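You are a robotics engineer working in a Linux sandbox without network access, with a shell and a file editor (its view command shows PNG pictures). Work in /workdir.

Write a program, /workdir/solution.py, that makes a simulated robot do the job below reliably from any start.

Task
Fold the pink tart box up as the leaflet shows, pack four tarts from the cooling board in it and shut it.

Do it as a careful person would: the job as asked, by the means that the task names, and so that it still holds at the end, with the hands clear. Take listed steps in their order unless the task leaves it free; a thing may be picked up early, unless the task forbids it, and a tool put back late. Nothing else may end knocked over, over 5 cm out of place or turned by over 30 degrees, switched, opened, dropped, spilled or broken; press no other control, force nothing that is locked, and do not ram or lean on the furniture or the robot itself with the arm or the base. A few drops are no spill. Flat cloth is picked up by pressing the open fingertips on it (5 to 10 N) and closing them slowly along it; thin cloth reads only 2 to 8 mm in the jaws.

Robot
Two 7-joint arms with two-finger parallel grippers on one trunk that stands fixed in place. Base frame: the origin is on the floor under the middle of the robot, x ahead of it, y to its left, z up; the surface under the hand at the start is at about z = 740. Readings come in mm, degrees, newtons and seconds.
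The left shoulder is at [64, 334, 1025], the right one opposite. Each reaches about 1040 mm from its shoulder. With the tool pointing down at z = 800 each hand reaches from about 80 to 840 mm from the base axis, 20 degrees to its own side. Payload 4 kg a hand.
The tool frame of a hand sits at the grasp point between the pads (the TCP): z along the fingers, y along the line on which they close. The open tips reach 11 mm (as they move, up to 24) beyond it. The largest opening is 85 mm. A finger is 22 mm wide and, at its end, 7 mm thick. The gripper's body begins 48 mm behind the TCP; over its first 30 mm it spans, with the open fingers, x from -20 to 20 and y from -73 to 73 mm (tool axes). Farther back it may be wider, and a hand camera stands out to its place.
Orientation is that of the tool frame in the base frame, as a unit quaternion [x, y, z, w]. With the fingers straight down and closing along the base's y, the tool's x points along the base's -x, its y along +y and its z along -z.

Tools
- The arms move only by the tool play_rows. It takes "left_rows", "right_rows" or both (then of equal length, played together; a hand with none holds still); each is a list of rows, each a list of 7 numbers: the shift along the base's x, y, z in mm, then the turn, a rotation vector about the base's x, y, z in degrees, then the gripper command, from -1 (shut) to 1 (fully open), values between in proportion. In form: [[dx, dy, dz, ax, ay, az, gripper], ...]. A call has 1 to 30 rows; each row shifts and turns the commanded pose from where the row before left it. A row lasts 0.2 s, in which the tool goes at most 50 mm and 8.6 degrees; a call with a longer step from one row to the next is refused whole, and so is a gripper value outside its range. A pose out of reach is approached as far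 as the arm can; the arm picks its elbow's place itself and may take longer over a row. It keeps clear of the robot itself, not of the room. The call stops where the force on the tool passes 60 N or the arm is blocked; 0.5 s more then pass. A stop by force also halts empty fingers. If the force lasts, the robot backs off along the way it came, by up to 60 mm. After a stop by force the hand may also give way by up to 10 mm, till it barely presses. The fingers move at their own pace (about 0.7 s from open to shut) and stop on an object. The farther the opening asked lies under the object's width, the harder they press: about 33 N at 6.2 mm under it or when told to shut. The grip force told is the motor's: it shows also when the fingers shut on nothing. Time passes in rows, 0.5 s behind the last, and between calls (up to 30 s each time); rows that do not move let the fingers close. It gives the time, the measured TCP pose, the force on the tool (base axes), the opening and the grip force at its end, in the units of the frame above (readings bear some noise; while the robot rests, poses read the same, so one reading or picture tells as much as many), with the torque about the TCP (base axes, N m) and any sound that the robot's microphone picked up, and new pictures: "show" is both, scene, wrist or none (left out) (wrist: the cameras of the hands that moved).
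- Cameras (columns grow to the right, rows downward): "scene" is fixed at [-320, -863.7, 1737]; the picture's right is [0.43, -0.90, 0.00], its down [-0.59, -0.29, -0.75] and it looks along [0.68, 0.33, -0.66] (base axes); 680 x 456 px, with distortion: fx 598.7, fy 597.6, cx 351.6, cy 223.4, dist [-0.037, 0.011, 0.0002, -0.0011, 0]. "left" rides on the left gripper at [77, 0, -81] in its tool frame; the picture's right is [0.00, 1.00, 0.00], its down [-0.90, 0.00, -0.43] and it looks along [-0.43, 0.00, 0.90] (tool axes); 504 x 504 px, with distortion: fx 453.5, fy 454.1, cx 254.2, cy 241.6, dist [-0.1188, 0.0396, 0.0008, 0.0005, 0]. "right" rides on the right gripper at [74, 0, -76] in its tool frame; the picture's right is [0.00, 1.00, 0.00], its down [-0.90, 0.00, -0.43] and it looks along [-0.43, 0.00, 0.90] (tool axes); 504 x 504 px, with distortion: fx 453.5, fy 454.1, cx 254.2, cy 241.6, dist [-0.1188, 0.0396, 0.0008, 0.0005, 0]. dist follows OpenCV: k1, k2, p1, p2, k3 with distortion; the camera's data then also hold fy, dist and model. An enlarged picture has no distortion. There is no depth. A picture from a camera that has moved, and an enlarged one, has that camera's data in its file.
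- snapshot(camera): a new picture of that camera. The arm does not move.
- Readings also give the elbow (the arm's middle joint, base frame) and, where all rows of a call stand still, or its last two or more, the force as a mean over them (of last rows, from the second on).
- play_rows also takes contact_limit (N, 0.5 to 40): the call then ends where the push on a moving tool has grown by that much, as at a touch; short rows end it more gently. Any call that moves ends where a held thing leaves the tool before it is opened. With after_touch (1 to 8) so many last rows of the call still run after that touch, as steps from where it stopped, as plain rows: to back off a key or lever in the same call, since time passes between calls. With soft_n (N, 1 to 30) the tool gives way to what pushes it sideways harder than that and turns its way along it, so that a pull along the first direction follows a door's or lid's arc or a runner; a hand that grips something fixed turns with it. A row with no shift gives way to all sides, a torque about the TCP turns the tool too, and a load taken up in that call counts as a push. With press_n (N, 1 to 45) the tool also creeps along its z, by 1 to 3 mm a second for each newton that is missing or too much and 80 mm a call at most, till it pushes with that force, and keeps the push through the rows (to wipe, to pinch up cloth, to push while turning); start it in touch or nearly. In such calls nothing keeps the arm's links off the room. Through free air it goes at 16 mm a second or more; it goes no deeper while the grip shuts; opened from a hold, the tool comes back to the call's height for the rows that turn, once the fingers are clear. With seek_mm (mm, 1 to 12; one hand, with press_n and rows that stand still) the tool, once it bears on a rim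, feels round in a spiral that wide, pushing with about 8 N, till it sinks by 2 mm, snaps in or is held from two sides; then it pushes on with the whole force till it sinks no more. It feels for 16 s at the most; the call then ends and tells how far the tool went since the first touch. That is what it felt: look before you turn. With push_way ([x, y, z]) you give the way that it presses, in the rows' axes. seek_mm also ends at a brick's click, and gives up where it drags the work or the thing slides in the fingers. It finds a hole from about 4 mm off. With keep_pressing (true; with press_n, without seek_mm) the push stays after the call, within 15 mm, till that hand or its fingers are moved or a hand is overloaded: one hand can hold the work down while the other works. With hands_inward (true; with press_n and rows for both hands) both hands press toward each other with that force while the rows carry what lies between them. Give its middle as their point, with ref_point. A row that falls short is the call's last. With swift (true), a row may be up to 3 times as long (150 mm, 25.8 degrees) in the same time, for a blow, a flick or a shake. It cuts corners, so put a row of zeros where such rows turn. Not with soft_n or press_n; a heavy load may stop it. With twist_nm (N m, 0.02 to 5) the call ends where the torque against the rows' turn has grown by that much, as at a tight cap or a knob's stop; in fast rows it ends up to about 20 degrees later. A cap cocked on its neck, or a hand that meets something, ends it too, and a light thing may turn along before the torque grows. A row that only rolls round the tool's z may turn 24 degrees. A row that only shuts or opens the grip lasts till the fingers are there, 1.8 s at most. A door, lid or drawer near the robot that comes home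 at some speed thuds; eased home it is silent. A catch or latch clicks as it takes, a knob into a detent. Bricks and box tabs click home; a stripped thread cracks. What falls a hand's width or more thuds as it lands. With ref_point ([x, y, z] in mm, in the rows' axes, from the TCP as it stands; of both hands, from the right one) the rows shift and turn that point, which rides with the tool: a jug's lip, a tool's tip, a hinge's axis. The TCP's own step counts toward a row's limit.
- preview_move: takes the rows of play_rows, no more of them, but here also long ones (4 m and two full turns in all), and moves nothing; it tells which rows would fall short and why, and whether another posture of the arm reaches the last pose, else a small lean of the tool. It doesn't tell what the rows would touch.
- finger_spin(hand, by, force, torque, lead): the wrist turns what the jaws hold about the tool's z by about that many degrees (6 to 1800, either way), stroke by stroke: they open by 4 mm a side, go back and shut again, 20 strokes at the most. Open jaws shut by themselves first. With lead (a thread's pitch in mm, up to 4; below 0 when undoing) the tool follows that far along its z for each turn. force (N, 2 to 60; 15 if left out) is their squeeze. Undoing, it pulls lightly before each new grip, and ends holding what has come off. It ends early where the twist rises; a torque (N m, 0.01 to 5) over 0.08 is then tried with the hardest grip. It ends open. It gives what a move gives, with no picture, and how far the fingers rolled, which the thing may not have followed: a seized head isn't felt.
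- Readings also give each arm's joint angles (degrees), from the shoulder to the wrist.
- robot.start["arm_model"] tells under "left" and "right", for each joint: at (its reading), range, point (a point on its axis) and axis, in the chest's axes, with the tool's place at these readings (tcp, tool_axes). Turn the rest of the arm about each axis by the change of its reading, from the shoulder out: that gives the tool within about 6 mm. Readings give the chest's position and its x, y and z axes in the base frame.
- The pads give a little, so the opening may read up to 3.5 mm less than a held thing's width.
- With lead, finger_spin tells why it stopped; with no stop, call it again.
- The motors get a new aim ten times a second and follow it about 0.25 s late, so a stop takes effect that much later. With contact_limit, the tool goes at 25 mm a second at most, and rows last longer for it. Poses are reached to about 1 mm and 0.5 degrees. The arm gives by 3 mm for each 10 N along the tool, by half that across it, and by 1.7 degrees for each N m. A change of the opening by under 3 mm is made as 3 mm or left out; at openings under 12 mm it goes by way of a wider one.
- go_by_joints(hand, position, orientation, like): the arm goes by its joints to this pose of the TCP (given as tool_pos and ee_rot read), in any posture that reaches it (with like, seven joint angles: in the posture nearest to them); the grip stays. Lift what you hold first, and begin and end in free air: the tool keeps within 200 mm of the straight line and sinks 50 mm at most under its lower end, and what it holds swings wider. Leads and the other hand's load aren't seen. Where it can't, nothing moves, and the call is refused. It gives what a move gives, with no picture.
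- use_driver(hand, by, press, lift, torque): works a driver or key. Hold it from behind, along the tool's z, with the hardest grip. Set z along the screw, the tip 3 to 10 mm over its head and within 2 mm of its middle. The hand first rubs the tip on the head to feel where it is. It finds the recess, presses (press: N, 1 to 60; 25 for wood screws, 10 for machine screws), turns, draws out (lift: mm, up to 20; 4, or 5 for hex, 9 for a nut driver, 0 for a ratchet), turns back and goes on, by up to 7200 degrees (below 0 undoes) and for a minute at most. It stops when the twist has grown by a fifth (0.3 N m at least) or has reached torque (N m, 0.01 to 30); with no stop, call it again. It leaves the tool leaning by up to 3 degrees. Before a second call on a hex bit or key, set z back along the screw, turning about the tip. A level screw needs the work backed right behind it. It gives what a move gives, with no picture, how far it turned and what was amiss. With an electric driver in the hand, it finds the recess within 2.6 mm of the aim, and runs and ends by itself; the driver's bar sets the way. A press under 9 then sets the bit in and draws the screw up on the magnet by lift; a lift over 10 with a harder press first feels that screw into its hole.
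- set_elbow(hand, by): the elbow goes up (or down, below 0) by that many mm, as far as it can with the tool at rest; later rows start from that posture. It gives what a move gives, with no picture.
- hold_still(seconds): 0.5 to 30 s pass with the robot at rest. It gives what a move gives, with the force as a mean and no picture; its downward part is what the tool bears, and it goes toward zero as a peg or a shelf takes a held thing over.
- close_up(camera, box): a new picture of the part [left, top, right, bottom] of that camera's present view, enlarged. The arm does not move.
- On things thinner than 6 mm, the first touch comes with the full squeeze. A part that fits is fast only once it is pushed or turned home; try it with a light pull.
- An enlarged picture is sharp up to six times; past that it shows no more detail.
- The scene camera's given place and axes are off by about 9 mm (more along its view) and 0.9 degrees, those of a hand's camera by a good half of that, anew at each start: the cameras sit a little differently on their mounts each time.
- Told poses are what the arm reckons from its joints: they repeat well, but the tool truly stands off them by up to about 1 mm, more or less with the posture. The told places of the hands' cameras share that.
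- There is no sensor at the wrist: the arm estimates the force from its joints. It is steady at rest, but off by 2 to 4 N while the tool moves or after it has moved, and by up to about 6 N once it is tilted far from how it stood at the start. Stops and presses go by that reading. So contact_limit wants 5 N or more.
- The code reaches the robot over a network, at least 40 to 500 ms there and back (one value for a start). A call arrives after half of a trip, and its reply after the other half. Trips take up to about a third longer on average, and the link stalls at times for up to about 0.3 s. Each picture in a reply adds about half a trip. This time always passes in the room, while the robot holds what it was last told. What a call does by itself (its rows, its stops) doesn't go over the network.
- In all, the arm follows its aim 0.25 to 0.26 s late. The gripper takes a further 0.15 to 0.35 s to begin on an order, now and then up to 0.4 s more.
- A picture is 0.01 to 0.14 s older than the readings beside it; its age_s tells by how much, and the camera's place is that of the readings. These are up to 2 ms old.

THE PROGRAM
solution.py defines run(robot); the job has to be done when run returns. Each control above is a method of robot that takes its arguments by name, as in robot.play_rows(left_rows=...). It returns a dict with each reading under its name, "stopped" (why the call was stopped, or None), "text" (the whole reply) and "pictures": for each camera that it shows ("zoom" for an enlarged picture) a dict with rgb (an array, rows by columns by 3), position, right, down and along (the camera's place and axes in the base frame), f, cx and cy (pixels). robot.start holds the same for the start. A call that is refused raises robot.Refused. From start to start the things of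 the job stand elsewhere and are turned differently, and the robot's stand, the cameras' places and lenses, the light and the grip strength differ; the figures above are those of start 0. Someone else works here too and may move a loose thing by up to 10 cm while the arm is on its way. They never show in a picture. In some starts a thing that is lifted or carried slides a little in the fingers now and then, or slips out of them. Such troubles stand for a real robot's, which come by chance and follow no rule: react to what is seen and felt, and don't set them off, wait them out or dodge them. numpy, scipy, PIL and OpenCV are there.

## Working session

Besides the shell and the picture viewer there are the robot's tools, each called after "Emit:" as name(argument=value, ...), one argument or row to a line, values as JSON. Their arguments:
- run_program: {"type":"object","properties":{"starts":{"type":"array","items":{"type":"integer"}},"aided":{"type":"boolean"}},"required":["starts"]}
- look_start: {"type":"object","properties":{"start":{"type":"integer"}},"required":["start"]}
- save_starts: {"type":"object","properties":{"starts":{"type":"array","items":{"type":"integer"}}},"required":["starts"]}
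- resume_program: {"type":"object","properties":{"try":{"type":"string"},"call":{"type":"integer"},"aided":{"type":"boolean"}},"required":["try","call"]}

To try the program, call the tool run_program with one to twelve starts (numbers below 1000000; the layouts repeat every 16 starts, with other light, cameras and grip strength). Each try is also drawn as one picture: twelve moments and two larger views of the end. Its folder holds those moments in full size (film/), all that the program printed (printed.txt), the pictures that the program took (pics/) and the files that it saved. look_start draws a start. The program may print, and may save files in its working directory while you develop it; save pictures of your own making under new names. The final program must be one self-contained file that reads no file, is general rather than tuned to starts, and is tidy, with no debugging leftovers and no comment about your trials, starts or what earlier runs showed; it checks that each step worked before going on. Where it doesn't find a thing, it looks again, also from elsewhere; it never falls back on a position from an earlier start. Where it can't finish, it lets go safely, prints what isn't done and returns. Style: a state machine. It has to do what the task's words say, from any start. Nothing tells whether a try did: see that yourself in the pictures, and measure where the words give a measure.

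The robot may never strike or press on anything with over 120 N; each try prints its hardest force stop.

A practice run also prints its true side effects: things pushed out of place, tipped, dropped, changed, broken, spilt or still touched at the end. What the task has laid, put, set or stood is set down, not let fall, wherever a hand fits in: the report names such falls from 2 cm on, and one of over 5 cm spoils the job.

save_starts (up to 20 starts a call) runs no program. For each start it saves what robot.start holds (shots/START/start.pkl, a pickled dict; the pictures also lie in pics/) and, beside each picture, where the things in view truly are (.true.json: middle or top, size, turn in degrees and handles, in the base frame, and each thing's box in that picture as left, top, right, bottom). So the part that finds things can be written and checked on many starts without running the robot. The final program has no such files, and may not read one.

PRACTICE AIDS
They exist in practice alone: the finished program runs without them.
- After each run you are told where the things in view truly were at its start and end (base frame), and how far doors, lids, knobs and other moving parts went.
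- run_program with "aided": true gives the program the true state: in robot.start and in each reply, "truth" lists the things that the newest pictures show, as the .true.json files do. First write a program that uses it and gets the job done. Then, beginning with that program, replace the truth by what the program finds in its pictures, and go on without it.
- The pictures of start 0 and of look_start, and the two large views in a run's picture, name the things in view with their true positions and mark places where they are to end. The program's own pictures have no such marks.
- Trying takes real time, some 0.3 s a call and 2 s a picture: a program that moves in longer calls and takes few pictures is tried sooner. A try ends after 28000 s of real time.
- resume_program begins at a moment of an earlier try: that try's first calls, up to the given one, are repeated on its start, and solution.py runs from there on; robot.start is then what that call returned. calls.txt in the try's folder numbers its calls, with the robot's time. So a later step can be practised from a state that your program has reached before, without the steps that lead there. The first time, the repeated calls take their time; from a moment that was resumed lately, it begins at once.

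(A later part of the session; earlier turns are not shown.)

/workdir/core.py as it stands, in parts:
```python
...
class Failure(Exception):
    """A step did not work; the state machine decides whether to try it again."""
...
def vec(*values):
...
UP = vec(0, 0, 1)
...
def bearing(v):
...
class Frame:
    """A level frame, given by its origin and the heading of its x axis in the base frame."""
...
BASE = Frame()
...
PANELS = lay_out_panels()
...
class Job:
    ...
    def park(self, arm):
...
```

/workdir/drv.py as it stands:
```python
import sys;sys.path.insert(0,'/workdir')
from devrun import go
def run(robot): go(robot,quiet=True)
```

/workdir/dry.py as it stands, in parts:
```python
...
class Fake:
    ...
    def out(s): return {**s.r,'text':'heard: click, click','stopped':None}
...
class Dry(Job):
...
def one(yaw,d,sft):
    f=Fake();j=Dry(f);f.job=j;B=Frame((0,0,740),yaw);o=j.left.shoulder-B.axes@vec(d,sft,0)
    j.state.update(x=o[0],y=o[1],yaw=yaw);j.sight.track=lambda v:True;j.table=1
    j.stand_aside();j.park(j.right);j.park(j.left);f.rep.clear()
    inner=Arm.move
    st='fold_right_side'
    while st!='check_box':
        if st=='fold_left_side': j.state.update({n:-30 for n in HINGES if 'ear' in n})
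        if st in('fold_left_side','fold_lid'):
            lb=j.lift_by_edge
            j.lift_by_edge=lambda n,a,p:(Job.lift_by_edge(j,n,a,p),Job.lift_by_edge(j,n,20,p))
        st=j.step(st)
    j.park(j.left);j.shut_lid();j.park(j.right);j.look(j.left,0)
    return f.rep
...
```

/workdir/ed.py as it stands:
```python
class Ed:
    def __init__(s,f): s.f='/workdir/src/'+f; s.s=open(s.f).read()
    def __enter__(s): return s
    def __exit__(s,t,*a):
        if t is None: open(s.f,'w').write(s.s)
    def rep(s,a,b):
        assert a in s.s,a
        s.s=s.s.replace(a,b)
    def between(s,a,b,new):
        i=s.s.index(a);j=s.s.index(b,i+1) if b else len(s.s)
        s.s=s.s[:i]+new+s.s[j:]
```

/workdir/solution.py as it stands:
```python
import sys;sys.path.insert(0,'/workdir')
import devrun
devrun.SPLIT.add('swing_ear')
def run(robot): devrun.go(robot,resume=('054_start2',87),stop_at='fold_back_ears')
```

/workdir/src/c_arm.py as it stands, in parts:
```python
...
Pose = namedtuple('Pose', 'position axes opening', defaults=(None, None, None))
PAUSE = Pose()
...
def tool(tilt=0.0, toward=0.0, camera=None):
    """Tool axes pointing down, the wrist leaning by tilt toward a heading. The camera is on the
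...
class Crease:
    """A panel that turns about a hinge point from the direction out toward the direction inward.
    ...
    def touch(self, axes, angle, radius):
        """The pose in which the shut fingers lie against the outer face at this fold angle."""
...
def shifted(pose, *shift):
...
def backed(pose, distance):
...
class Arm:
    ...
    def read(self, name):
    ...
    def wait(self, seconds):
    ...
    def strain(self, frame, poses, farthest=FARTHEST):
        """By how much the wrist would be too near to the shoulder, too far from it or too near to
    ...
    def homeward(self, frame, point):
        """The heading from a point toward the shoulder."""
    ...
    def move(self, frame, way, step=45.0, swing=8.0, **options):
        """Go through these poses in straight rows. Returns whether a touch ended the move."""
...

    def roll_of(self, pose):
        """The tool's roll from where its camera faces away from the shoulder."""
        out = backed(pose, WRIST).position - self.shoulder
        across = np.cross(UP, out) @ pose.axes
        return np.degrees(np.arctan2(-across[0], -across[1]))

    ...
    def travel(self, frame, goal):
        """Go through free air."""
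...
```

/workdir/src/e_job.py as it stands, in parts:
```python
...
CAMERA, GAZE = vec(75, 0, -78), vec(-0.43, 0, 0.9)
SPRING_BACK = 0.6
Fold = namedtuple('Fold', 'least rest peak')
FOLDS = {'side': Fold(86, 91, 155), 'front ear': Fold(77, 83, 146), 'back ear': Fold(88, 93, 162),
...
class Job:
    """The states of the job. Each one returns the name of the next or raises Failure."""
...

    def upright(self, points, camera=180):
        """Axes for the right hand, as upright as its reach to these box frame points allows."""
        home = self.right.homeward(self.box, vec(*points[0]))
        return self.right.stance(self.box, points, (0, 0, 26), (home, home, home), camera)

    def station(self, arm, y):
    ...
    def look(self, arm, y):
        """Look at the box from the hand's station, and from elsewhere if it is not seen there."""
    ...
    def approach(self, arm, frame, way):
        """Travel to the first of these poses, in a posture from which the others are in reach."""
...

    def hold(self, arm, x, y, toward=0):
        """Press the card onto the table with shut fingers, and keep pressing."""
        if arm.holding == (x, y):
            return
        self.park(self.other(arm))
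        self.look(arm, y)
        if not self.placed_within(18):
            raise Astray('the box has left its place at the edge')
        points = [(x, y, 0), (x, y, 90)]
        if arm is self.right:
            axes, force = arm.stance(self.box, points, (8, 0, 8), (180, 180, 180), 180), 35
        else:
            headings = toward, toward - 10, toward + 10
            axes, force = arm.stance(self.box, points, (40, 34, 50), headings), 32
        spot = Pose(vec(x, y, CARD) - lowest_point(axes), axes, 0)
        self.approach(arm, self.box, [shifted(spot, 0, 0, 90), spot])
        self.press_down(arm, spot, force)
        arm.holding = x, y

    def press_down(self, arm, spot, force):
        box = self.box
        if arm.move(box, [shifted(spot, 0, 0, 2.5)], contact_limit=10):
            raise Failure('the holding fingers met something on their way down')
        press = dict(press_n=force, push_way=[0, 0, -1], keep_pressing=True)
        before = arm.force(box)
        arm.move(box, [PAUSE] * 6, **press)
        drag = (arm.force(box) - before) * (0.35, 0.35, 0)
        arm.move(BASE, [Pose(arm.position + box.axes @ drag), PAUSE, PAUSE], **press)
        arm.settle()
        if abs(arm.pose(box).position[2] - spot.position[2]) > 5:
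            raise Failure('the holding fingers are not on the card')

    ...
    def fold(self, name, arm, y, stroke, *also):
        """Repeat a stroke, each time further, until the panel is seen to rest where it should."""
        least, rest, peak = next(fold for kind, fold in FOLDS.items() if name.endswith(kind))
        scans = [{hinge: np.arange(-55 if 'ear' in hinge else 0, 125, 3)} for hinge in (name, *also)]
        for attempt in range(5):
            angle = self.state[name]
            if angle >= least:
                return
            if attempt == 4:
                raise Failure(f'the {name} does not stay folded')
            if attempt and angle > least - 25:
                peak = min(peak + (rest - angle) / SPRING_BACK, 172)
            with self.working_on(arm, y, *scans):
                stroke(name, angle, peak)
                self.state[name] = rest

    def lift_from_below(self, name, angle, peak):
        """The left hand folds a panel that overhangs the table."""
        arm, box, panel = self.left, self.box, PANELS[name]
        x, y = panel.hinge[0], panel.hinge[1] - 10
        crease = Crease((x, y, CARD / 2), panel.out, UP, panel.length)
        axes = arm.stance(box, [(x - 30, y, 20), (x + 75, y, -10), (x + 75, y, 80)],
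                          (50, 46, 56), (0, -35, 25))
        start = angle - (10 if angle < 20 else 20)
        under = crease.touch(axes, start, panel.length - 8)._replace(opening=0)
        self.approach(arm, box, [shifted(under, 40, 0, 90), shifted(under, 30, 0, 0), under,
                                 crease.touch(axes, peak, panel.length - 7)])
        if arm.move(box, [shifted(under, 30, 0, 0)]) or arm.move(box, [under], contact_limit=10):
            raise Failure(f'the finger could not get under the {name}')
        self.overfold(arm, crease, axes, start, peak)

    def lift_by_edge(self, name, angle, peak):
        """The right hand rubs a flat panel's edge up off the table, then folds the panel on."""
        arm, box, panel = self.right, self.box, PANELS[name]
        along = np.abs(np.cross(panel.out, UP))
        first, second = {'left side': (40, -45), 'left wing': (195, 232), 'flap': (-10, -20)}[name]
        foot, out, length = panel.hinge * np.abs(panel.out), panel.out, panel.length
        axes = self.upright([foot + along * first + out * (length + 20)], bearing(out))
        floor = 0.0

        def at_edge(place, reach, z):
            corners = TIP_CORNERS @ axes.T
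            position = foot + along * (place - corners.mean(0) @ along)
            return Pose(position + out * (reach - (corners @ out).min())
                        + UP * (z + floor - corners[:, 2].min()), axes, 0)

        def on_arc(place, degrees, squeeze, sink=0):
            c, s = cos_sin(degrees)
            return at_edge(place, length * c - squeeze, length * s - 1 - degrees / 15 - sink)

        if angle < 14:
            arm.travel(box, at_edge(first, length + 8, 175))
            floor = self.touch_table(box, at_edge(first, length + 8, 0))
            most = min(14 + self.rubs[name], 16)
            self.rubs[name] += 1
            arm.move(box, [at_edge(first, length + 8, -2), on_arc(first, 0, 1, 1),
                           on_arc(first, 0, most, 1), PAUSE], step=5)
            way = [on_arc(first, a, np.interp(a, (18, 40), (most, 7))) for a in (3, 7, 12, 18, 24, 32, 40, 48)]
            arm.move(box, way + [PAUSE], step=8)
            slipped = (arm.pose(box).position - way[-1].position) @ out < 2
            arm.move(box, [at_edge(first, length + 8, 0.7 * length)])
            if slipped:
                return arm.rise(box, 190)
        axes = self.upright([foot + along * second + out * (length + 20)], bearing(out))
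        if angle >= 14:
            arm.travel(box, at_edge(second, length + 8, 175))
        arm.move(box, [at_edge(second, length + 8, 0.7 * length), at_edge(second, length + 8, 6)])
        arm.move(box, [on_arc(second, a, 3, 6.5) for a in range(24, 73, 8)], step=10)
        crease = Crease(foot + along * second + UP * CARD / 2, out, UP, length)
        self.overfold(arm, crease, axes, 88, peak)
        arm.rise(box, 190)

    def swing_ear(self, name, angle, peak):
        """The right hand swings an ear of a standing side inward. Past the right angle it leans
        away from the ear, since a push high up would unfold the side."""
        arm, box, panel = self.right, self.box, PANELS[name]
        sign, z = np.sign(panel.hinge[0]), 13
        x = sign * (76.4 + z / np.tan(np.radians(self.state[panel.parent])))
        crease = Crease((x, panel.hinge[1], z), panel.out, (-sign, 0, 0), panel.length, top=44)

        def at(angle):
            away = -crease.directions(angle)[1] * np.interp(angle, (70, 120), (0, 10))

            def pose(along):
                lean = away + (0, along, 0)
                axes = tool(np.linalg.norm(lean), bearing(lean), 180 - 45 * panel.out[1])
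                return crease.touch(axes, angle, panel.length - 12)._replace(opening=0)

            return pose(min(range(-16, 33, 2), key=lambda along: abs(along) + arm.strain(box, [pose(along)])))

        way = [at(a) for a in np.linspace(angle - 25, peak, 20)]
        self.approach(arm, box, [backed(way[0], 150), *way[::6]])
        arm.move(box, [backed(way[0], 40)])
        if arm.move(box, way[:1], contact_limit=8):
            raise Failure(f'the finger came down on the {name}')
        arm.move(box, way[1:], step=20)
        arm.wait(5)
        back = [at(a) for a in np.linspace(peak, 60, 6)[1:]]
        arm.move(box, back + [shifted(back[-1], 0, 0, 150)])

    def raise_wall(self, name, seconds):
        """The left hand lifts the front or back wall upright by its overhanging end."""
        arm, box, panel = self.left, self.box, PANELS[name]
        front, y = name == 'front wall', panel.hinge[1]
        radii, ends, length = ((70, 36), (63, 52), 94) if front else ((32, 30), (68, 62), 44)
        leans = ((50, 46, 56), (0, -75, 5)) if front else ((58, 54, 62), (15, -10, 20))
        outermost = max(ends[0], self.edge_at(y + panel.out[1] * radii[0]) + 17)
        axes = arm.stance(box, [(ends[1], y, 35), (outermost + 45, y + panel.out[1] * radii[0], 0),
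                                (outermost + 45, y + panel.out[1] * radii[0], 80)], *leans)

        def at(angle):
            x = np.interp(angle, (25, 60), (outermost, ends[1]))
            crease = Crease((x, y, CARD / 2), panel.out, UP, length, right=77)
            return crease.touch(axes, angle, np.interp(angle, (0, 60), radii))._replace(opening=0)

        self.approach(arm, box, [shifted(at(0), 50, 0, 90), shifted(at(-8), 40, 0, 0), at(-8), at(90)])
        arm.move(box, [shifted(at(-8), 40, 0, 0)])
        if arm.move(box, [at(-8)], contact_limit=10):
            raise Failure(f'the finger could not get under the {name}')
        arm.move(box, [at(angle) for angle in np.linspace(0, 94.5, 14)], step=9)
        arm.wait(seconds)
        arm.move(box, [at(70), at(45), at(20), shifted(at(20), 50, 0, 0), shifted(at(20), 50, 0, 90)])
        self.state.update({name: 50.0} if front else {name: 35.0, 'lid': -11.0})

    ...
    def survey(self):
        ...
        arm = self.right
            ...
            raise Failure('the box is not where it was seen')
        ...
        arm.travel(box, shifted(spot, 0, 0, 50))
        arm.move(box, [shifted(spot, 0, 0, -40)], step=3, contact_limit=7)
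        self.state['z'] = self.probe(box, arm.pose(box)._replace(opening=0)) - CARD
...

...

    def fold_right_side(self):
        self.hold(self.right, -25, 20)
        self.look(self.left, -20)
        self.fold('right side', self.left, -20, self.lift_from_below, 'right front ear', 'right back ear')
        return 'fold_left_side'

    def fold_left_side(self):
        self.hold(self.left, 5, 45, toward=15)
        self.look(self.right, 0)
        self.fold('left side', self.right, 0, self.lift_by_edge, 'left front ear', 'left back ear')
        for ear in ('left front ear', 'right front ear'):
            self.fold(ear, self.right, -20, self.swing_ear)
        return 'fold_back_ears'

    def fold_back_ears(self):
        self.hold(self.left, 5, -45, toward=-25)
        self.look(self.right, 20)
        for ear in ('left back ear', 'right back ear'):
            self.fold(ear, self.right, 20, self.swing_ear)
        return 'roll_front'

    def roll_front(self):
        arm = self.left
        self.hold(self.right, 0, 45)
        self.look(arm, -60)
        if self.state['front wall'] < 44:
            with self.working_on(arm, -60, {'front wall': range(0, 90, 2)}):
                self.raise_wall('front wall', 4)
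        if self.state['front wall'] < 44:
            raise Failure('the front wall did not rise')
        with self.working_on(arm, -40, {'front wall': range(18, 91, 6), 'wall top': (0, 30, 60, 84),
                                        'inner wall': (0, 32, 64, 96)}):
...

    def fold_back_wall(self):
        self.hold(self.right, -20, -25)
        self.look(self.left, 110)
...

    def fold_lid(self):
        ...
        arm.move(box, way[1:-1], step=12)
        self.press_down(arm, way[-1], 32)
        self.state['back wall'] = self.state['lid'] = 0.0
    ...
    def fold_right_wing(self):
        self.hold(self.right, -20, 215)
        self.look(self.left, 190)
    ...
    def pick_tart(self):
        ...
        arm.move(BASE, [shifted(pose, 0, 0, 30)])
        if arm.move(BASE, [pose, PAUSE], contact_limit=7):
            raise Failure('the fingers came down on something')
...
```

View /workdir/v/s.png

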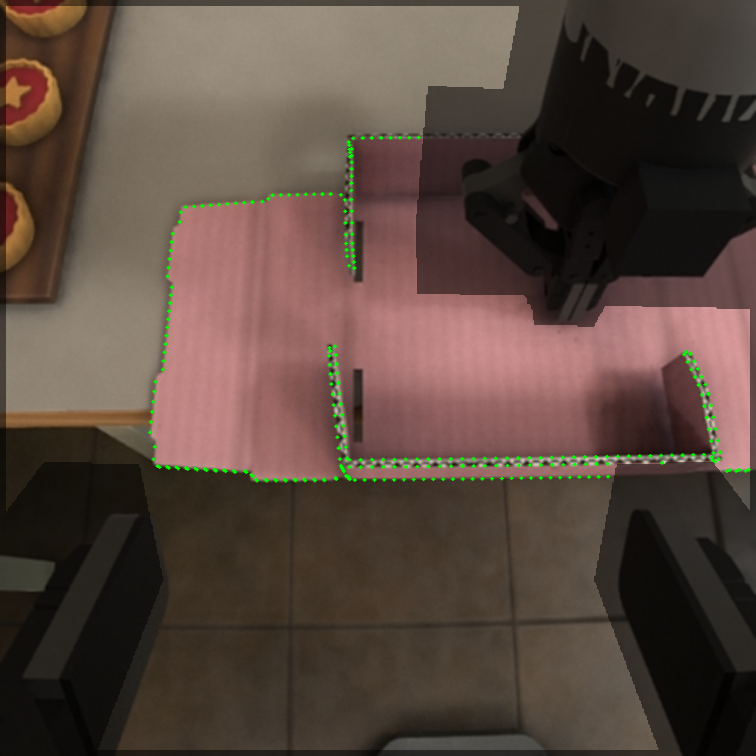

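Emit:
resume_program(
  try="054_start2",
  call=87,
  aided=true,
)

```text
start 2: the program ran to its end; ended at 292 s after 82 calls; force stops 0; side effects: tart box is still touched; picture: runs/055_start2/film.png
truly, at the start (base frame, mm): pink tart box middle [645.0, 78.0, 741.0], turned -175.0 degrees; tart middle [762.0, 302.0, 759.0], turned 126.0 degrees; pink tart box inside top [646.0, 76.0, 743.0], turned -175.0 degrees; tart middle [679.0, 304.0, 759.0], turned 163.0 degrees; tart middle [596.0, 305.0, 759.0], turned -160.0 degrees; tart middle [845.0, 301.0, 759.0], turned 89.0 degrees; pink tart box right back ear middle [557.0, -33.0, 741.0], turned to 0.0 degrees (shut 90.0, open 0.0); pink tart box right lid wing middle [576.0, -134.0, 741.0], turned to 0.0 degrees (shut 90.0, open 0.0); pink tart box right side middle [548.0, 69.0, 741.0], turned to 0.0 degrees (shut 90.0, open 0.0); pink tart box back wall middle [655.0, -25.0, 741.0], turned to -0.0 degrees (shut 90.0, open 0.0); pink tart box lid middle [663.0, -123.0, 741.0], turned to 0.0 degrees (shut 90.0, open 0.0); pink tart box right front ear middle [539.0, 174.0, 741.0], turned to -0.0 degrees (shut 90.0, open 0.0); pink tart box inner wall middle [632.0, 230.0, 741.0], turned to 0.0 degrees (shut 90.0, open 0.0); pink tart box lid flap middle [672.0, -216.0, 741.0], turned to 0.0 degrees (shut 90.0, open 0.0); pink tart box wall top middle [634.0, 205.0, 741.0], turned to 0.0 degrees (shut 90.0, open 0.0); pink tart box front wall middle [636.0, 180.0, 741.0], turned to -0.0 degrees (shut 90.0, open 0.0)
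truly, at the end (base frame, mm): pink tart box middle [538.0, 28.0, 741.0], turned -176.0 degrees; tart middle [762.0, 302.0, 759.0], turned 126.0 degrees; pink tart box inside top [538.0, 27.0, 743.0], turned -176.0 degrees; tart middle [596.0, 305.0, 759.0], turned -160.0 degrees; tart middle [845.0, 301.0, 759.0], turned 89.0 degrees; pink tart box back wall middle [546.0, -75.0, 742.0], turned to 0.6 degrees (shut 90.0, open 0.0); pink tart box right side middle [460.0, 22.0, 763.0], turned to 83.4 degrees (shut 90.0, open 0.0); pink tart box right back ear middle [455.0, -78.0, 761.0], turned to -29.8 degrees (shut 90.0, open 0.0); pink tart box left side middle [619.0, 34.0, 763.0], turned to 79.1 degrees (shut 90.0, open 0.0); pink tart box left back ear middle [633.0, -66.0, 761.0], turned to -17.0 degrees (shut 90.0, open 0.0); pink tart box right front ear middle [480.0, 105.0, 766.0], turned to 84.2 degrees (shut 90.0, open 0.0); pink tart box left front ear middle [586.0, 110.0, 768.0], turned to 89.9 degrees (shut 90.0, open 0.0); pink tart box front wall middle [530.0, 131.0, 742.0], turned to -0.0 degrees (shut 90.0, open 0.0); pink tart box lid middle [553.0, -172.0, 742.0], turned to -0.6 degrees (shut 90.0, open 0.0); pink tart box right lid wing middle [465.0, -182.0, 742.0], turned to -0.0 degrees (shut 90.0, open 0.0); pink tart box wall top middle [529.0, 156.0, 742.0], turned to 1.3 degrees (shut 90.0, open 0.0)
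truly, parts that move: pink tart box right back ear turns from 90 (shut) to 0 (open) degrees: 0 at the start, -62.3 to 0 on the way, -29.8 at the end; pink tart box right lid wing turns from 90 (shut) to 0 (open) degrees: 0 at the start, 0 to 0 on the way, -0 at the end; pink tart box right side turns from 90 (shut) to 0 (open) degrees: 0 at the start, 0 to 155.6 on the way, 83.4 at the end; pink tart box back wall turns from 90 (shut) to 0 (open) degrees: -0 at the start, -0 to 0.8 on the way, 0.6 at the end; pink tart box lid turns from 90 (shut) to 0 (open) degrees: 0 at the start, -0.6 to 0 on the way, -0.6 at the end; pink tart box right front ear turns from 90 (shut) to 0 (open) degrees: -0 at the start, -62.4 to 144.7 on the way, 84.2 at the end; pink tart box inner wall turns from 90 (shut) to 0 (open) degrees: 0 at the start, 0 to 0 on the way, 0 at the end; pink tart box lid flap turns from 90 (shut) to 0 (open) degrees: 0 at the start, 0 to 0 on the way, 0 at the end
c87 t165 fold_left_side err[0.3, -0.4, -0.0] 0.4  edge 40,43 | RS90 RBE-30 RFE-30
c169 t292 fold_back_ears err[0.5, 0.7, -0.0] -0.1  edge 27,46 | LS79 LBE-17 LFE90 RS83 RBE-30 RFE84
end c169 t292 real 88s err[0.5, 0.7, -0.0] -0.1  | LS79 LBE-17 LFE90 RS83 RBE-30 RFE84
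```

```bash
cd /workdir && python lg.py 055_start2 125 169 full | grep "swing_ear\|wait" | sed -E 's/ w0.0 j7=[^ ]+//g; s/swing_ear:[0-9]+<fold//' | cut -c1-130
```

```text
128  R3 tip[-118.3,-92.6,49.5] F[1.3,2.9,0.1] |box[0.2,0.0] -0.3
129  R1 tip[-118.5,-109.5,12.8] F[1.0,1.7,-1.3] |box[0.2,0.0] -0.3
130  R2 tip[-108.5,-119.7,13.0] F[0.8,3.8,-3.3] |box[0.2,0.0] -0.3
131  R2 tip[-96.8,-123.9,13.8] F[0.4,3.2,-0.5] |box[0.2,0.0] -0.3 LFE-6
132  R2 tip[-83.2,-124.5,13.2] F[-0.4,3.3,-2.5] |box[0.2,0.0] -0.3 LFE13 ~ARMS 44
133  R2 tip[-66.3,-122.5,12.9] F[-1.8,1.9,-1.6] |box[0.2,0.0] -0.3 LS94 LFE30 ~ARMS 31
134  R2 tip[-53.1,-120.6,18.0] F[-7.6,-0.7,1.7] |box[3.2,0.0] 1.7 FW-2 WT2 LS95 LFE38 ~ARMS 19
135  R2 tip[-41.8,-112.5,20.4] F[-3.2,-2.5,4.0] |box[5.3,2.0] 3.7 LS93 LFE54 ~ARMS 21
136  R2 tip[-34.6,-91.7,12.4] F[0.5,2.5,-1.9] |box[5.3,2.0] 3.7 LS90 LFE98 ~ARMS 18
137  R2 tip[-38.0,-72.9,13.3] F[0.8,4.1,-1.8] |box[5.3,2.0] 3.7 LS84 LFE126 ~ARMS 15
138  R2 tip[-38.9,-51.3,13.1] F[-0.3,1.1,-1.2] |box[5.3,2.0] 3.7 LS82 LFE149 ~ARMS 30
139  R1 tip[-38.9,-41.9,12.5] F[1.1,3.0,-2.1] |box[5.3,2.0] 3.7 LS81 LFE154 ~ARMS 39
140 wait:648<swing_ear L0 tip[-1.1,45.2,9.0] F[4.7,2.3,30.5] |box[5.3,2.0] 3.7 LS80
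141  R2 tip[-36.4,-77.9,13.8] F[-0.1,3.2,-2.4] |box[5.3,2.0] 3.7 LS79 LFE118 ~ARMS 25
142  R2 tip[-37.7,-106.9,13.0] F[2.0,4.6,-2.3] |box[5.3,2.0] 3.7 LFE90 ~ARMS 42
143  R2 tip[-45.3,-118.1,49.2] F[0.9,2.8,-2.3] |box[5.3,2.0] 3.7
144  R2 tip[-44.9,-118.0,125.6] F[-0.9,2.0,-1.9] |box[5.3,2.0] 3.7
145  R1 tip[-45.4,-118.3,162.9] F[0.3,2.9,-0.4] |box[5.3,2.0] 3.7
150  R3 tip[118.9,-90.8,53.5] F[1.4,2.6,-2.3] |box[1.3,-0.6] -0.3 ~ARMS 12
151  R1 tip[119.5,-90.1,13.5] F[-0.4,3.8,-1.0] |box[0.3,-0.5] -0.3 ~ARMS 7
152  R2 tip[115.2,-109.6,12.9] F[0.4,2.0,-0.4] |box[0.3,-0.5] -0.3 ~ARMS 5
153  R2 tip[103.1,-118.6,13.3] F[1.9,3.7,-0.1] |box[0.3,-0.5] -0.3 RFE-17 ~ARMS 8
154  R2 tip[88.5,-120.0,13.3] F[2.4,3.9,-1.4] |box[0.3,-0.5] -0.3 RFE5 ~ARMS 14
155  R2 tip[72.4,-118.1,13.1] F[1.8,2.6,-2.7] |box[0.3,-0.5] -0.3 RS91 RFE28 ~ARMS 22
156  R2 tip[47.5,-120.6,13.0] F[0.8,2.3,-2.3] |box[0.3,-0.5] -0.3 RS92 RFE51 ~ARMS 30
157  R2 tip[33.8,-109.6,13.5] F[-0.7,1.7,-0.8] |box[0.3,-0.5] -0.3 RFE72 ~ARMS 37
158  R2 tip[29.8,-90.8,13.7] F[-0.9,2.8,-3.0] |box[0.3,-0.5] -0.3 RS90 RFE93 ~ARMS 34
159  R2 tip[33.1,-74.0,12.9] F[-0.9,3.5,-2.9] |box[0.3,-0.5] -0.3 RS88 RFE114 ~ARMS 35
160  R2 tip[36.9,-55.5,13.6] F[-0.1,2.9,-3.7] |box[0.3,-0.5] -0.3 RS85 RFE136
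161  R1 tip[38.7,-47.1,13.6] F[-0.5,2.3,-0.1] |box[0.3,-0.5] -0.3 RS84 RFE144
162 wait:648<swing_ear L0 tip[-3.1,42.9,9.0] F[4.4,1.8,31.8] |box[0.3,-0.5] -0.3 RS83 RFE145
163  R2 tip[31.8,-75.5,12.8] F[2.5,2.6,-3.4] |box[0.3,-0.5] -0.3 RFE112 ~ARMS 33
164  R2 tip[32.1,-105.6,13.5] F[1.4,2.3,-1.9] |box[0.3,-0.5] -0.3 RFE84 ~ARMS 36
165  R2 tip[40.7,-117.7,50.3] F[3.0,1.6,-1.9] |box[0.3,-0.5] -0.3 ~ARMS 39
166  R2 tip[40.6,-117.5,124.6] F[2.3,2.2,-1.5] |box[0.3,-0.5] -0.3 ~ARMS 50
167  R1 tip[40.5,-117.9,162.4] F[0.1,3.1,-2.1] |box[0.3,-0.5] -0.3
```

```bash
cd /workdir && python - <<'E'
from ed import Ed
with Ed('c_arm.py') as e:
    e.rep('''    def roll_of(''','''    def touches(self, frame, pose, limit, step=45.0):
        """Go slowly to a pose and return whether something is in the way. A stop that leaves no
        force behind is an error of the force estimate."""
        before = self.force(BASE)
        for _ in range(5):
            if not self.move(frame, [pose], step, contact_limit=limit):
                return False
            if np.linalg.norm(self.force(BASE) - before) > 0.55 * limit:
                break
        return True

    def roll_of(''')
with Ed('e_job.py') as e:
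    e.rep('''    def upright(self, points, camera=180):
        """Axes for the right hand, as upright as its reach to these box frame points allows."""
        home = self.right.homeward(self.box, vec(*points[0]))
        return self.right.stance(self.box, points, (0, 0, 26), (home, home, home), camera)
''','''    def upright(self, points):
        """Axes for the right hand, as upright as its reach to these box frame points allows."""
        home = self.right.homeward(self.box, vec(*points[0]))
        return self.right.stance(self.box, points, (0, 0, 26), (home, home, home), 180)
''')
    e.rep("def hold(self, arm, x, y, toward=0):","def hold(self, arm, x, y, tilt, toward):")
    e.rep('''            axes, force = arm.stance(self.box, points, (8, 0, 8), (180, 180, 180), 180), 35
        else:
            headings = toward, toward - 10, toward + 10
            axes, force = arm.stance(self.box, points, (40, 34, 50), headings), 32
''','''            axes = arm.stance(self.box, points, (tilt, 0, tilt), (toward, toward, toward), 180)
        else:
            axes = arm.stance(self.box, points, (tilt, tilt - 6, tilt + 10), (toward, toward - 10, toward + 10))
''')
    e.rep("self.press_down(arm, spot, force)","self.press_down(arm, spot)")
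    e.rep("def press_down(self, arm, spot, force):","def press_down(self, arm, spot):")
    e.rep("press_n=force,","press_n=HOLDING,")
    e.rep("SPRING_BACK = 0.6\n","HOLDING, SPRING_BACK = 34.0, 0.6\n")
    e.rep("self.press_down(arm, way[-1], 32)","self.press_down(arm, way[-1])")
    e.rep("arm.move(box, [shifted(spot, 0, 0, 2.5)], contact_limit=10)","arm.touches(box, shifted(spot, 0, 0, 2.5), 10)")
    e.rep("        if arm.move(box, [shifted(under, 30, 0, 0)]) or arm.move(box, [under], contact_limit=10):","        arm.move(box, [shifted(under, 30, 0, 0)])\n        if arm.touches(box, under, 10):")
    e.rep("arm.move(box, [at(-8)], contact_limit=10)","arm.touches(box, at(-8), 10)")
    e.rep("arm.move(box, [shifted(spot, 0, 0, -40)], step=3, contact_limit=7)","arm.touches(box, shifted(spot, 0, 0, -40), 7, step=3)")
    e.rep("arm.move(BASE, [pose, PAUSE], contact_limit=7)","arm.touches(BASE, pose, 7)")
    e.rep("stroke(name, angle, peak)","stroke(arm, name, angle, peak)")
    e.rep('''    def lift_from_below(self, name, angle, peak):
        """The left hand folds a panel that overhangs the table."""
        arm, box, panel = self.left, self.box, PANELS[name]''','''    def lift_from_below(self, arm, name, angle, peak):
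        """Fold a panel that overhangs the table."""
        box, panel = self.box, PANELS[name]''')
    e.rep('''    def lift_by_edge(self, name, angle, peak):
        """The right hand rubs a flat panel's edge up off the table, then folds the panel on."""
        arm, box, panel = self.right, self.box, PANELS[name]''','''    def lift_by_edge(self, arm, name, angle, peak):
        """Rub a flat panel's edge up off the table, in line with the holding hand, then fold the
        panel on beside that hand."""
        box, panel = self.box, PANELS[name]''')
    e.rep("'left side': (40, -45)","'left side': (-40, 45)")
    e.rep('''        axes = self.upright([foot + along * first + out * (length + 20)], bearing(out))
        floor = 0.0
''','''        floor = 0.0

        def stance(place):
            points = [foot + along * place + out * (length + 10)]
            return arm.stance(box, points, (0, -10, 24), [bearing(along)] * 3, bearing(out))
''')
    e.rep('''        if angle < 14:
            arm.travel(box, at_edge(first''','''        if angle < 14:
            axes = stance(first)
            arm.travel(box, at_edge(first''')
    e.rep("        axes = self.upright([foot + along * second + out * (length + 20)], bearing(out))\n","        axes = stance(second)\n")
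    e.between('    def swing_ear(','    def raise_wall(','''    def swing_ear(self, arm, name, angle, peak):
        """Swing an ear of a standing side inward. Past the right angle the push would unfold the
        side, so there the fingers drag the ear downward."""
        box, panel = self.box, PANELS[name]
        sign = np.sign(panel.hinge[0])
        x = sign * (76.4 + 30 / np.tan(np.radians(self.state[panel.parent])))
        axes = arm.stance(box, [(sign * 115, 1.45 * panel.hinge[1], 20)], (0, -10, 20), [90] * 3,
                          180 - 45 * panel.out[1])

        def at(degrees, z):
            crease = Crease((x, panel.hinge[1], z), panel.out, (-sign, 0, 0), panel.length, top=44)
            return crease.touch(axes, degrees, panel.length - 12)._replace(opening=0)

        way = [at(a, np.interp(a, (95, peak), (21, 13))) for a in np.linspace(angle - 25, peak, 20)]
        self.approach(arm, box, [backed(way[0], 145), *way[::6]])
        arm.move(box, [backed(way[0], 35)])
        if arm.touches(box, way[0], 8):
            raise Failure(f'the finger came down on the {name}')
        arm.move(box, way[1:], step=20)
        arm.wait(5)
        arm.move(box, [at(a, 11) for a in np.linspace(peak, 60, 6)[1:]] + [shifted(at(60, 11), 0, 0, 155)])

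''')
    e.between("    def fold_right_side(self):","    def roll_front(","""    def fold_right_side(self):
        self.hold(self.right, -25, 20, 8, 180)
        self.look(self.left, -20)
        self.fold('right side', self.left, -20, self.lift_from_below, 'right front ear', 'right back ear')
        return 'fold_left_side'

    def fold_left_side(self):
        self.hold(self.left, 5, -45, 40, -20)
        self.look(self.right, 0)
        self.fold('left side', self.right, 0, self.lift_by_edge, 'left front ear', 'left back ear')
        return 'fold_back_ears'

    def fold_back_ears(self):
        self.hold(self.left, 5, -45, 40, -20)
        for ear in ('left back ear', 'right back ear'):
            self.fold(ear, self.right, 20, self.swing_ear)
        return 'fold_front_ears'

    def fold_front_ears(self):
        if self.left.strain(self.box, [Pose(vec(-120, -115, 45), tool())]) == 0:
            arm = self.left
            self.hold(self.right, 0, 50, 26, 90)
        else:
            arm = self.right
            self.hold(self.left, 5, 45, 40, 15)
        self.look(arm, -20)
        for ear in ('left front ear', 'right front ear'):
            self.fold(ear, arm, -20, self.swing_ear)
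        return 'roll_front'

""")
    e.rep("self.hold(self.right, 0, 45)","self.hold(self.right, 0, 45, 14, 125)")
    e.rep("self.hold(self.right, -20, -25)","self.hold(self.right, -20, -25, 8, 180)")
    e.rep("self.hold(self.right, -20, 215)","self.hold(self.right, -20, 215, 8, 180)")
s=open('dry.py').read().replace("lambda n,a,p:(Job.lift_by_edge(j,n,a,p),Job.lift_by_edge(j,n,20,p))","lambda r,n,a,p:(Job.lift_by_edge(j,r,n,a,p),Job.lift_by_edge(j,r,n,20,p))")
open('dry.py','w').write(s)
E
python dry.py; cp drv.py solution.py
```

```text
diag
   fold_back_ears/swing_ear:left back ear r span 347..610 hands 21 column 784 j6 68
   fold_back_ears/swing_ear:right back ear r span 274..573 hands 2 column 644 j6 57
   fold_front_ears/swing_ear:left front ear r span 434..691 hands 21 column 762 j6 85
   fold_front_ears/swing_ear:right front ear r span 392..616 hands 8 column 611 j6 71
   roll_front/tuck_inner_wall l span 414..701 hands 20 column 348 j6 66
   fold_back_wall/raise_wall:back wall l span 448..605 hands 93 column 136 j6 51
   fold_right_wing/lift_from_below:right wing l span 440..645 hands 20 column 164 j6 38
   raise_lid/raise_wall:back wall l span 448..605 hands 93 column 136 j6 51
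square
   fold_left_side/lift_by_edge:left side r span 623..730 hands 40 column 644 j6 99
   fold_back_ears/swing_ear:left back ear r span 589..691 hands 21 column 626 j6 85
   fold_back_ears/swing_ear:right back ear r span 460..654 hands 17 column 535 j6 63
   fold_front_ears/swing_ear:left front ear l span 359..668 hands 17 column 433 j6 80
   fold_front_ears/swing_ear:right front ear l span 347..524 hands 20 column 424 j6 61
   roll_front/raise_wall:front wall l span 261..362 hands 93 column 485 j6 52
   roll_front/working_on l span 261..408 hands 34 column 428 j6 50
   roll_front/tuck_inner_wall l span 262..403 hands 20 column 505 j6 57
   fold_right_wing/lift_from_below:right wing l span 502..532 hands 19 column 191 j6 53
   shut_lid l span 259..399 hands 33 column 458 j6 62
```

```bash
cd /workdir && cat > t7.py <<'E'
from dry import *
def ears(case,arm,holder,hold,names,cam):
    f=Fake();j=Dry(f);f.job=j;yaw,d,sft=case;B=Frame((0,0,740),yaw);o=j.left.shoulder-B.axes@vec(d,sft,0)
    j.state.update(x=o[0],y=o[1],yaw=yaw);j.sight.track=lambda v:True;j.table=1
    j.state.update({'left side':89,'right side':89})
    j.park(j.right);j.park(j.left);j.hold(getattr(j,holder),*hold);a=getattr(j,arm);j.look(a,0);out=[]
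    st=a.stance;a.stance=lambda fr,p,t,h,c=None: st(fr,p,t,h,cam)
    for n in names:
        f.rep.clear();j.swing_ear(a,n,-30,162 if 'back' in n else 146);out.append(min(v[2] for v in f.rep.values()))
    return out
C=[(135,727,-200),(135,844,-120)]
for hold in((5,-45,40,-20),(5,-55,40,-30),(0,-55,46,-25)):
    print('back',hold,[(cam,np.min([ears(c,'right','left',hold,['left back ear','right back ear'],cam) for c in C],0).round()) for cam in(90,110,135,160)])
for hold in((5,45,40,15),(5,55,40,22),(0,58,46,15)):
    print('front',hold,[(cam,np.min([ears(c,'right','left',hold,['left front ear','right front ear'],cam) for c in C],0).round()) for cam in(200,225,250,270)])
for hold in((0,50,26,90),(0,58,30,90)):
    print('sq',hold,[(cam,np.min([ears(c,'left','right',hold,['left front ear','right front ear'],cam) for c in [(180,481,-300)]],0).round()) for cam in(180,225,250)])
E
python t7.py
```

```text
back (5, -45, 40, -20) [(90, array([39.,  3.])), (110, array([27.,  0.])), (135, array([22.,  2.])), (160, array([ 37., -11.]))]
back (5, -55, 40, -30) [(90, array([46.,  9.])), (110, array([35.,  9.])), (135, array([31., 10.])), (160, array([46.,  3.]))]
back (0, -55, 46, -25) [(90, array([56., 13.])), (110, array([44., 13.])), (135, array([39., 13.])), (160, array([54.,  4.]))]
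front (5, 45, 40, 15) [(200, array([37.,  6.])), (225, array([21., 16.])), (250, array([34., 17.])), (270, array([33., 17.]))]
front (5, 55, 40, 22) [(200, array([46., 11.])), (225, array([28., 20.])), (250, array([41., 19.])), (270, array([38., 19.]))]
front (0, 58, 46, 15) [(200, array([51., 13.])), (225, array([38., 24.])), (250, array([52., 24.])), (270, array([51., 24.]))]
sq (0, 50, 26, 90) [(180, array([20., 20.])), (225, array([17., 20.])), (250, array([28., 29.]))]
sq (0, 58, 30, 90) [(180, array([34., 34.])), (225, array([32., 35.])), (250, array([41., 41.]))]
```

```bash
cd /workdir && python - <<'E'
import re
s=open('t7.py').read();s=s[:s.index('for hold in((5,-45')]
exec(s)
for hold in((0,-56,41,-28),(0,-60,41,-38),(-15,-60,41,-35),(15,-60,41,-35)):
    print('back',hold,[(cam,np.min([ears(c,'right','left',hold,['left back ear','right back ear'],cam) for c in C],0).round()) for cam in(105,)])
for hold in((0,58,41,18),(0,60,41,30),(-15,60,41,22)):
    print('front',hold,[(cam,np.min([ears(c,'right','left',hold,['left front ear','right front ear'],cam) for c in C],0).round()) for cam in(255,)])
E
```

```text
back (0, -56, 41, -28) [(105, array([40., 10.]))]
back (0, -60, 41, -38) [(105, array([43., 19.]))]
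back (-15, -60, 41, -35) [(105, array([38., 14.]))]
back (15, -60, 41, -35) [(105, array([51., 19.]))]
front (0, 58, 41, 18) [(255, array([45., 21.]))]
front (0, 60, 41, 30) [(255, array([40., 20.]))]
front (-15, 60, 41, 22) [(255, array([41., 20.]))]
```

```bash
cd /workdir && python - <<'E'
from ed import Ed
with Ed('e_job.py') as e:
    e.rep("self.hold(self.left, 5, -45, 40, -20)","self.hold(self.left, 10, -58, 38, -36)")
    e.rep("self.hold(self.left, 5, 45, 40, 15)","self.hold(self.left, 0, 58, 39, 18)")
    e.rep("self.hold(self.right, 0, 50, 26, 90)","self.hold(self.right, 0, 58, 28, 90)")
    e.rep("180 - 45 * panel.out[1]","180 - 75 * panel.out[1]")
    e.rep("'left side': (-40, 45)","'left side': (-50, 45)")
    e.rep("points = [foot + along * place + out * (length + 10)]","points = [foot + along * place + out * (length + 10) + UP * z for z in (0, 110)]")
    e.rep("(0, -10, 24), [bearing(along)]","(0, -10, 26), [bearing(along)]")
    e.rep("arm.stance(self.box, points, (tilt, tilt - 6, tilt + 10), (toward","arm.stance(self.box, points, (tilt, tilt - 4, tilt + 4), (toward")
E
python dry.py
```

```text
diag
   fold_back_ears/swing_ear:right back ear r span 280..585 hands 15 column 639 j6 57
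   fold_front_ears/swing_ear:right front ear r span 395..616 hands 19 column 605 j6 71
   roll_front/tuck_inner_wall l span 414..701 hands 20 column 348 j6 66
   fold_back_wall/raise_wall:back wall l span 448..605 hands 93 column 136 j6 51
   fold_right_wing/lift_from_below:right wing l span 440..645 hands 20 column 164 j6 38
   raise_lid/raise_wall:back wall l span 448..605 hands 93 column 136 j6 51
square
   fold_left_side/lift_by_edge:left side r span 606..715 hands 48 column 653 j6 89
   roll_front/raise_wall:front wall l span 261..362 hands 93 column 485 j6 52
   roll_front/working_on l span 261..408 hands 34 column 428 j6 50
   roll_front/tuck_inner_wall l span 262..403 hands 20 column 505 j6 57
   fold_right_wing/lift_from_below:right wing l span 502..532 hands 19 column 191 j6 53
   shut_lid l span 259..399 hands 33 column 458 j6 62
```

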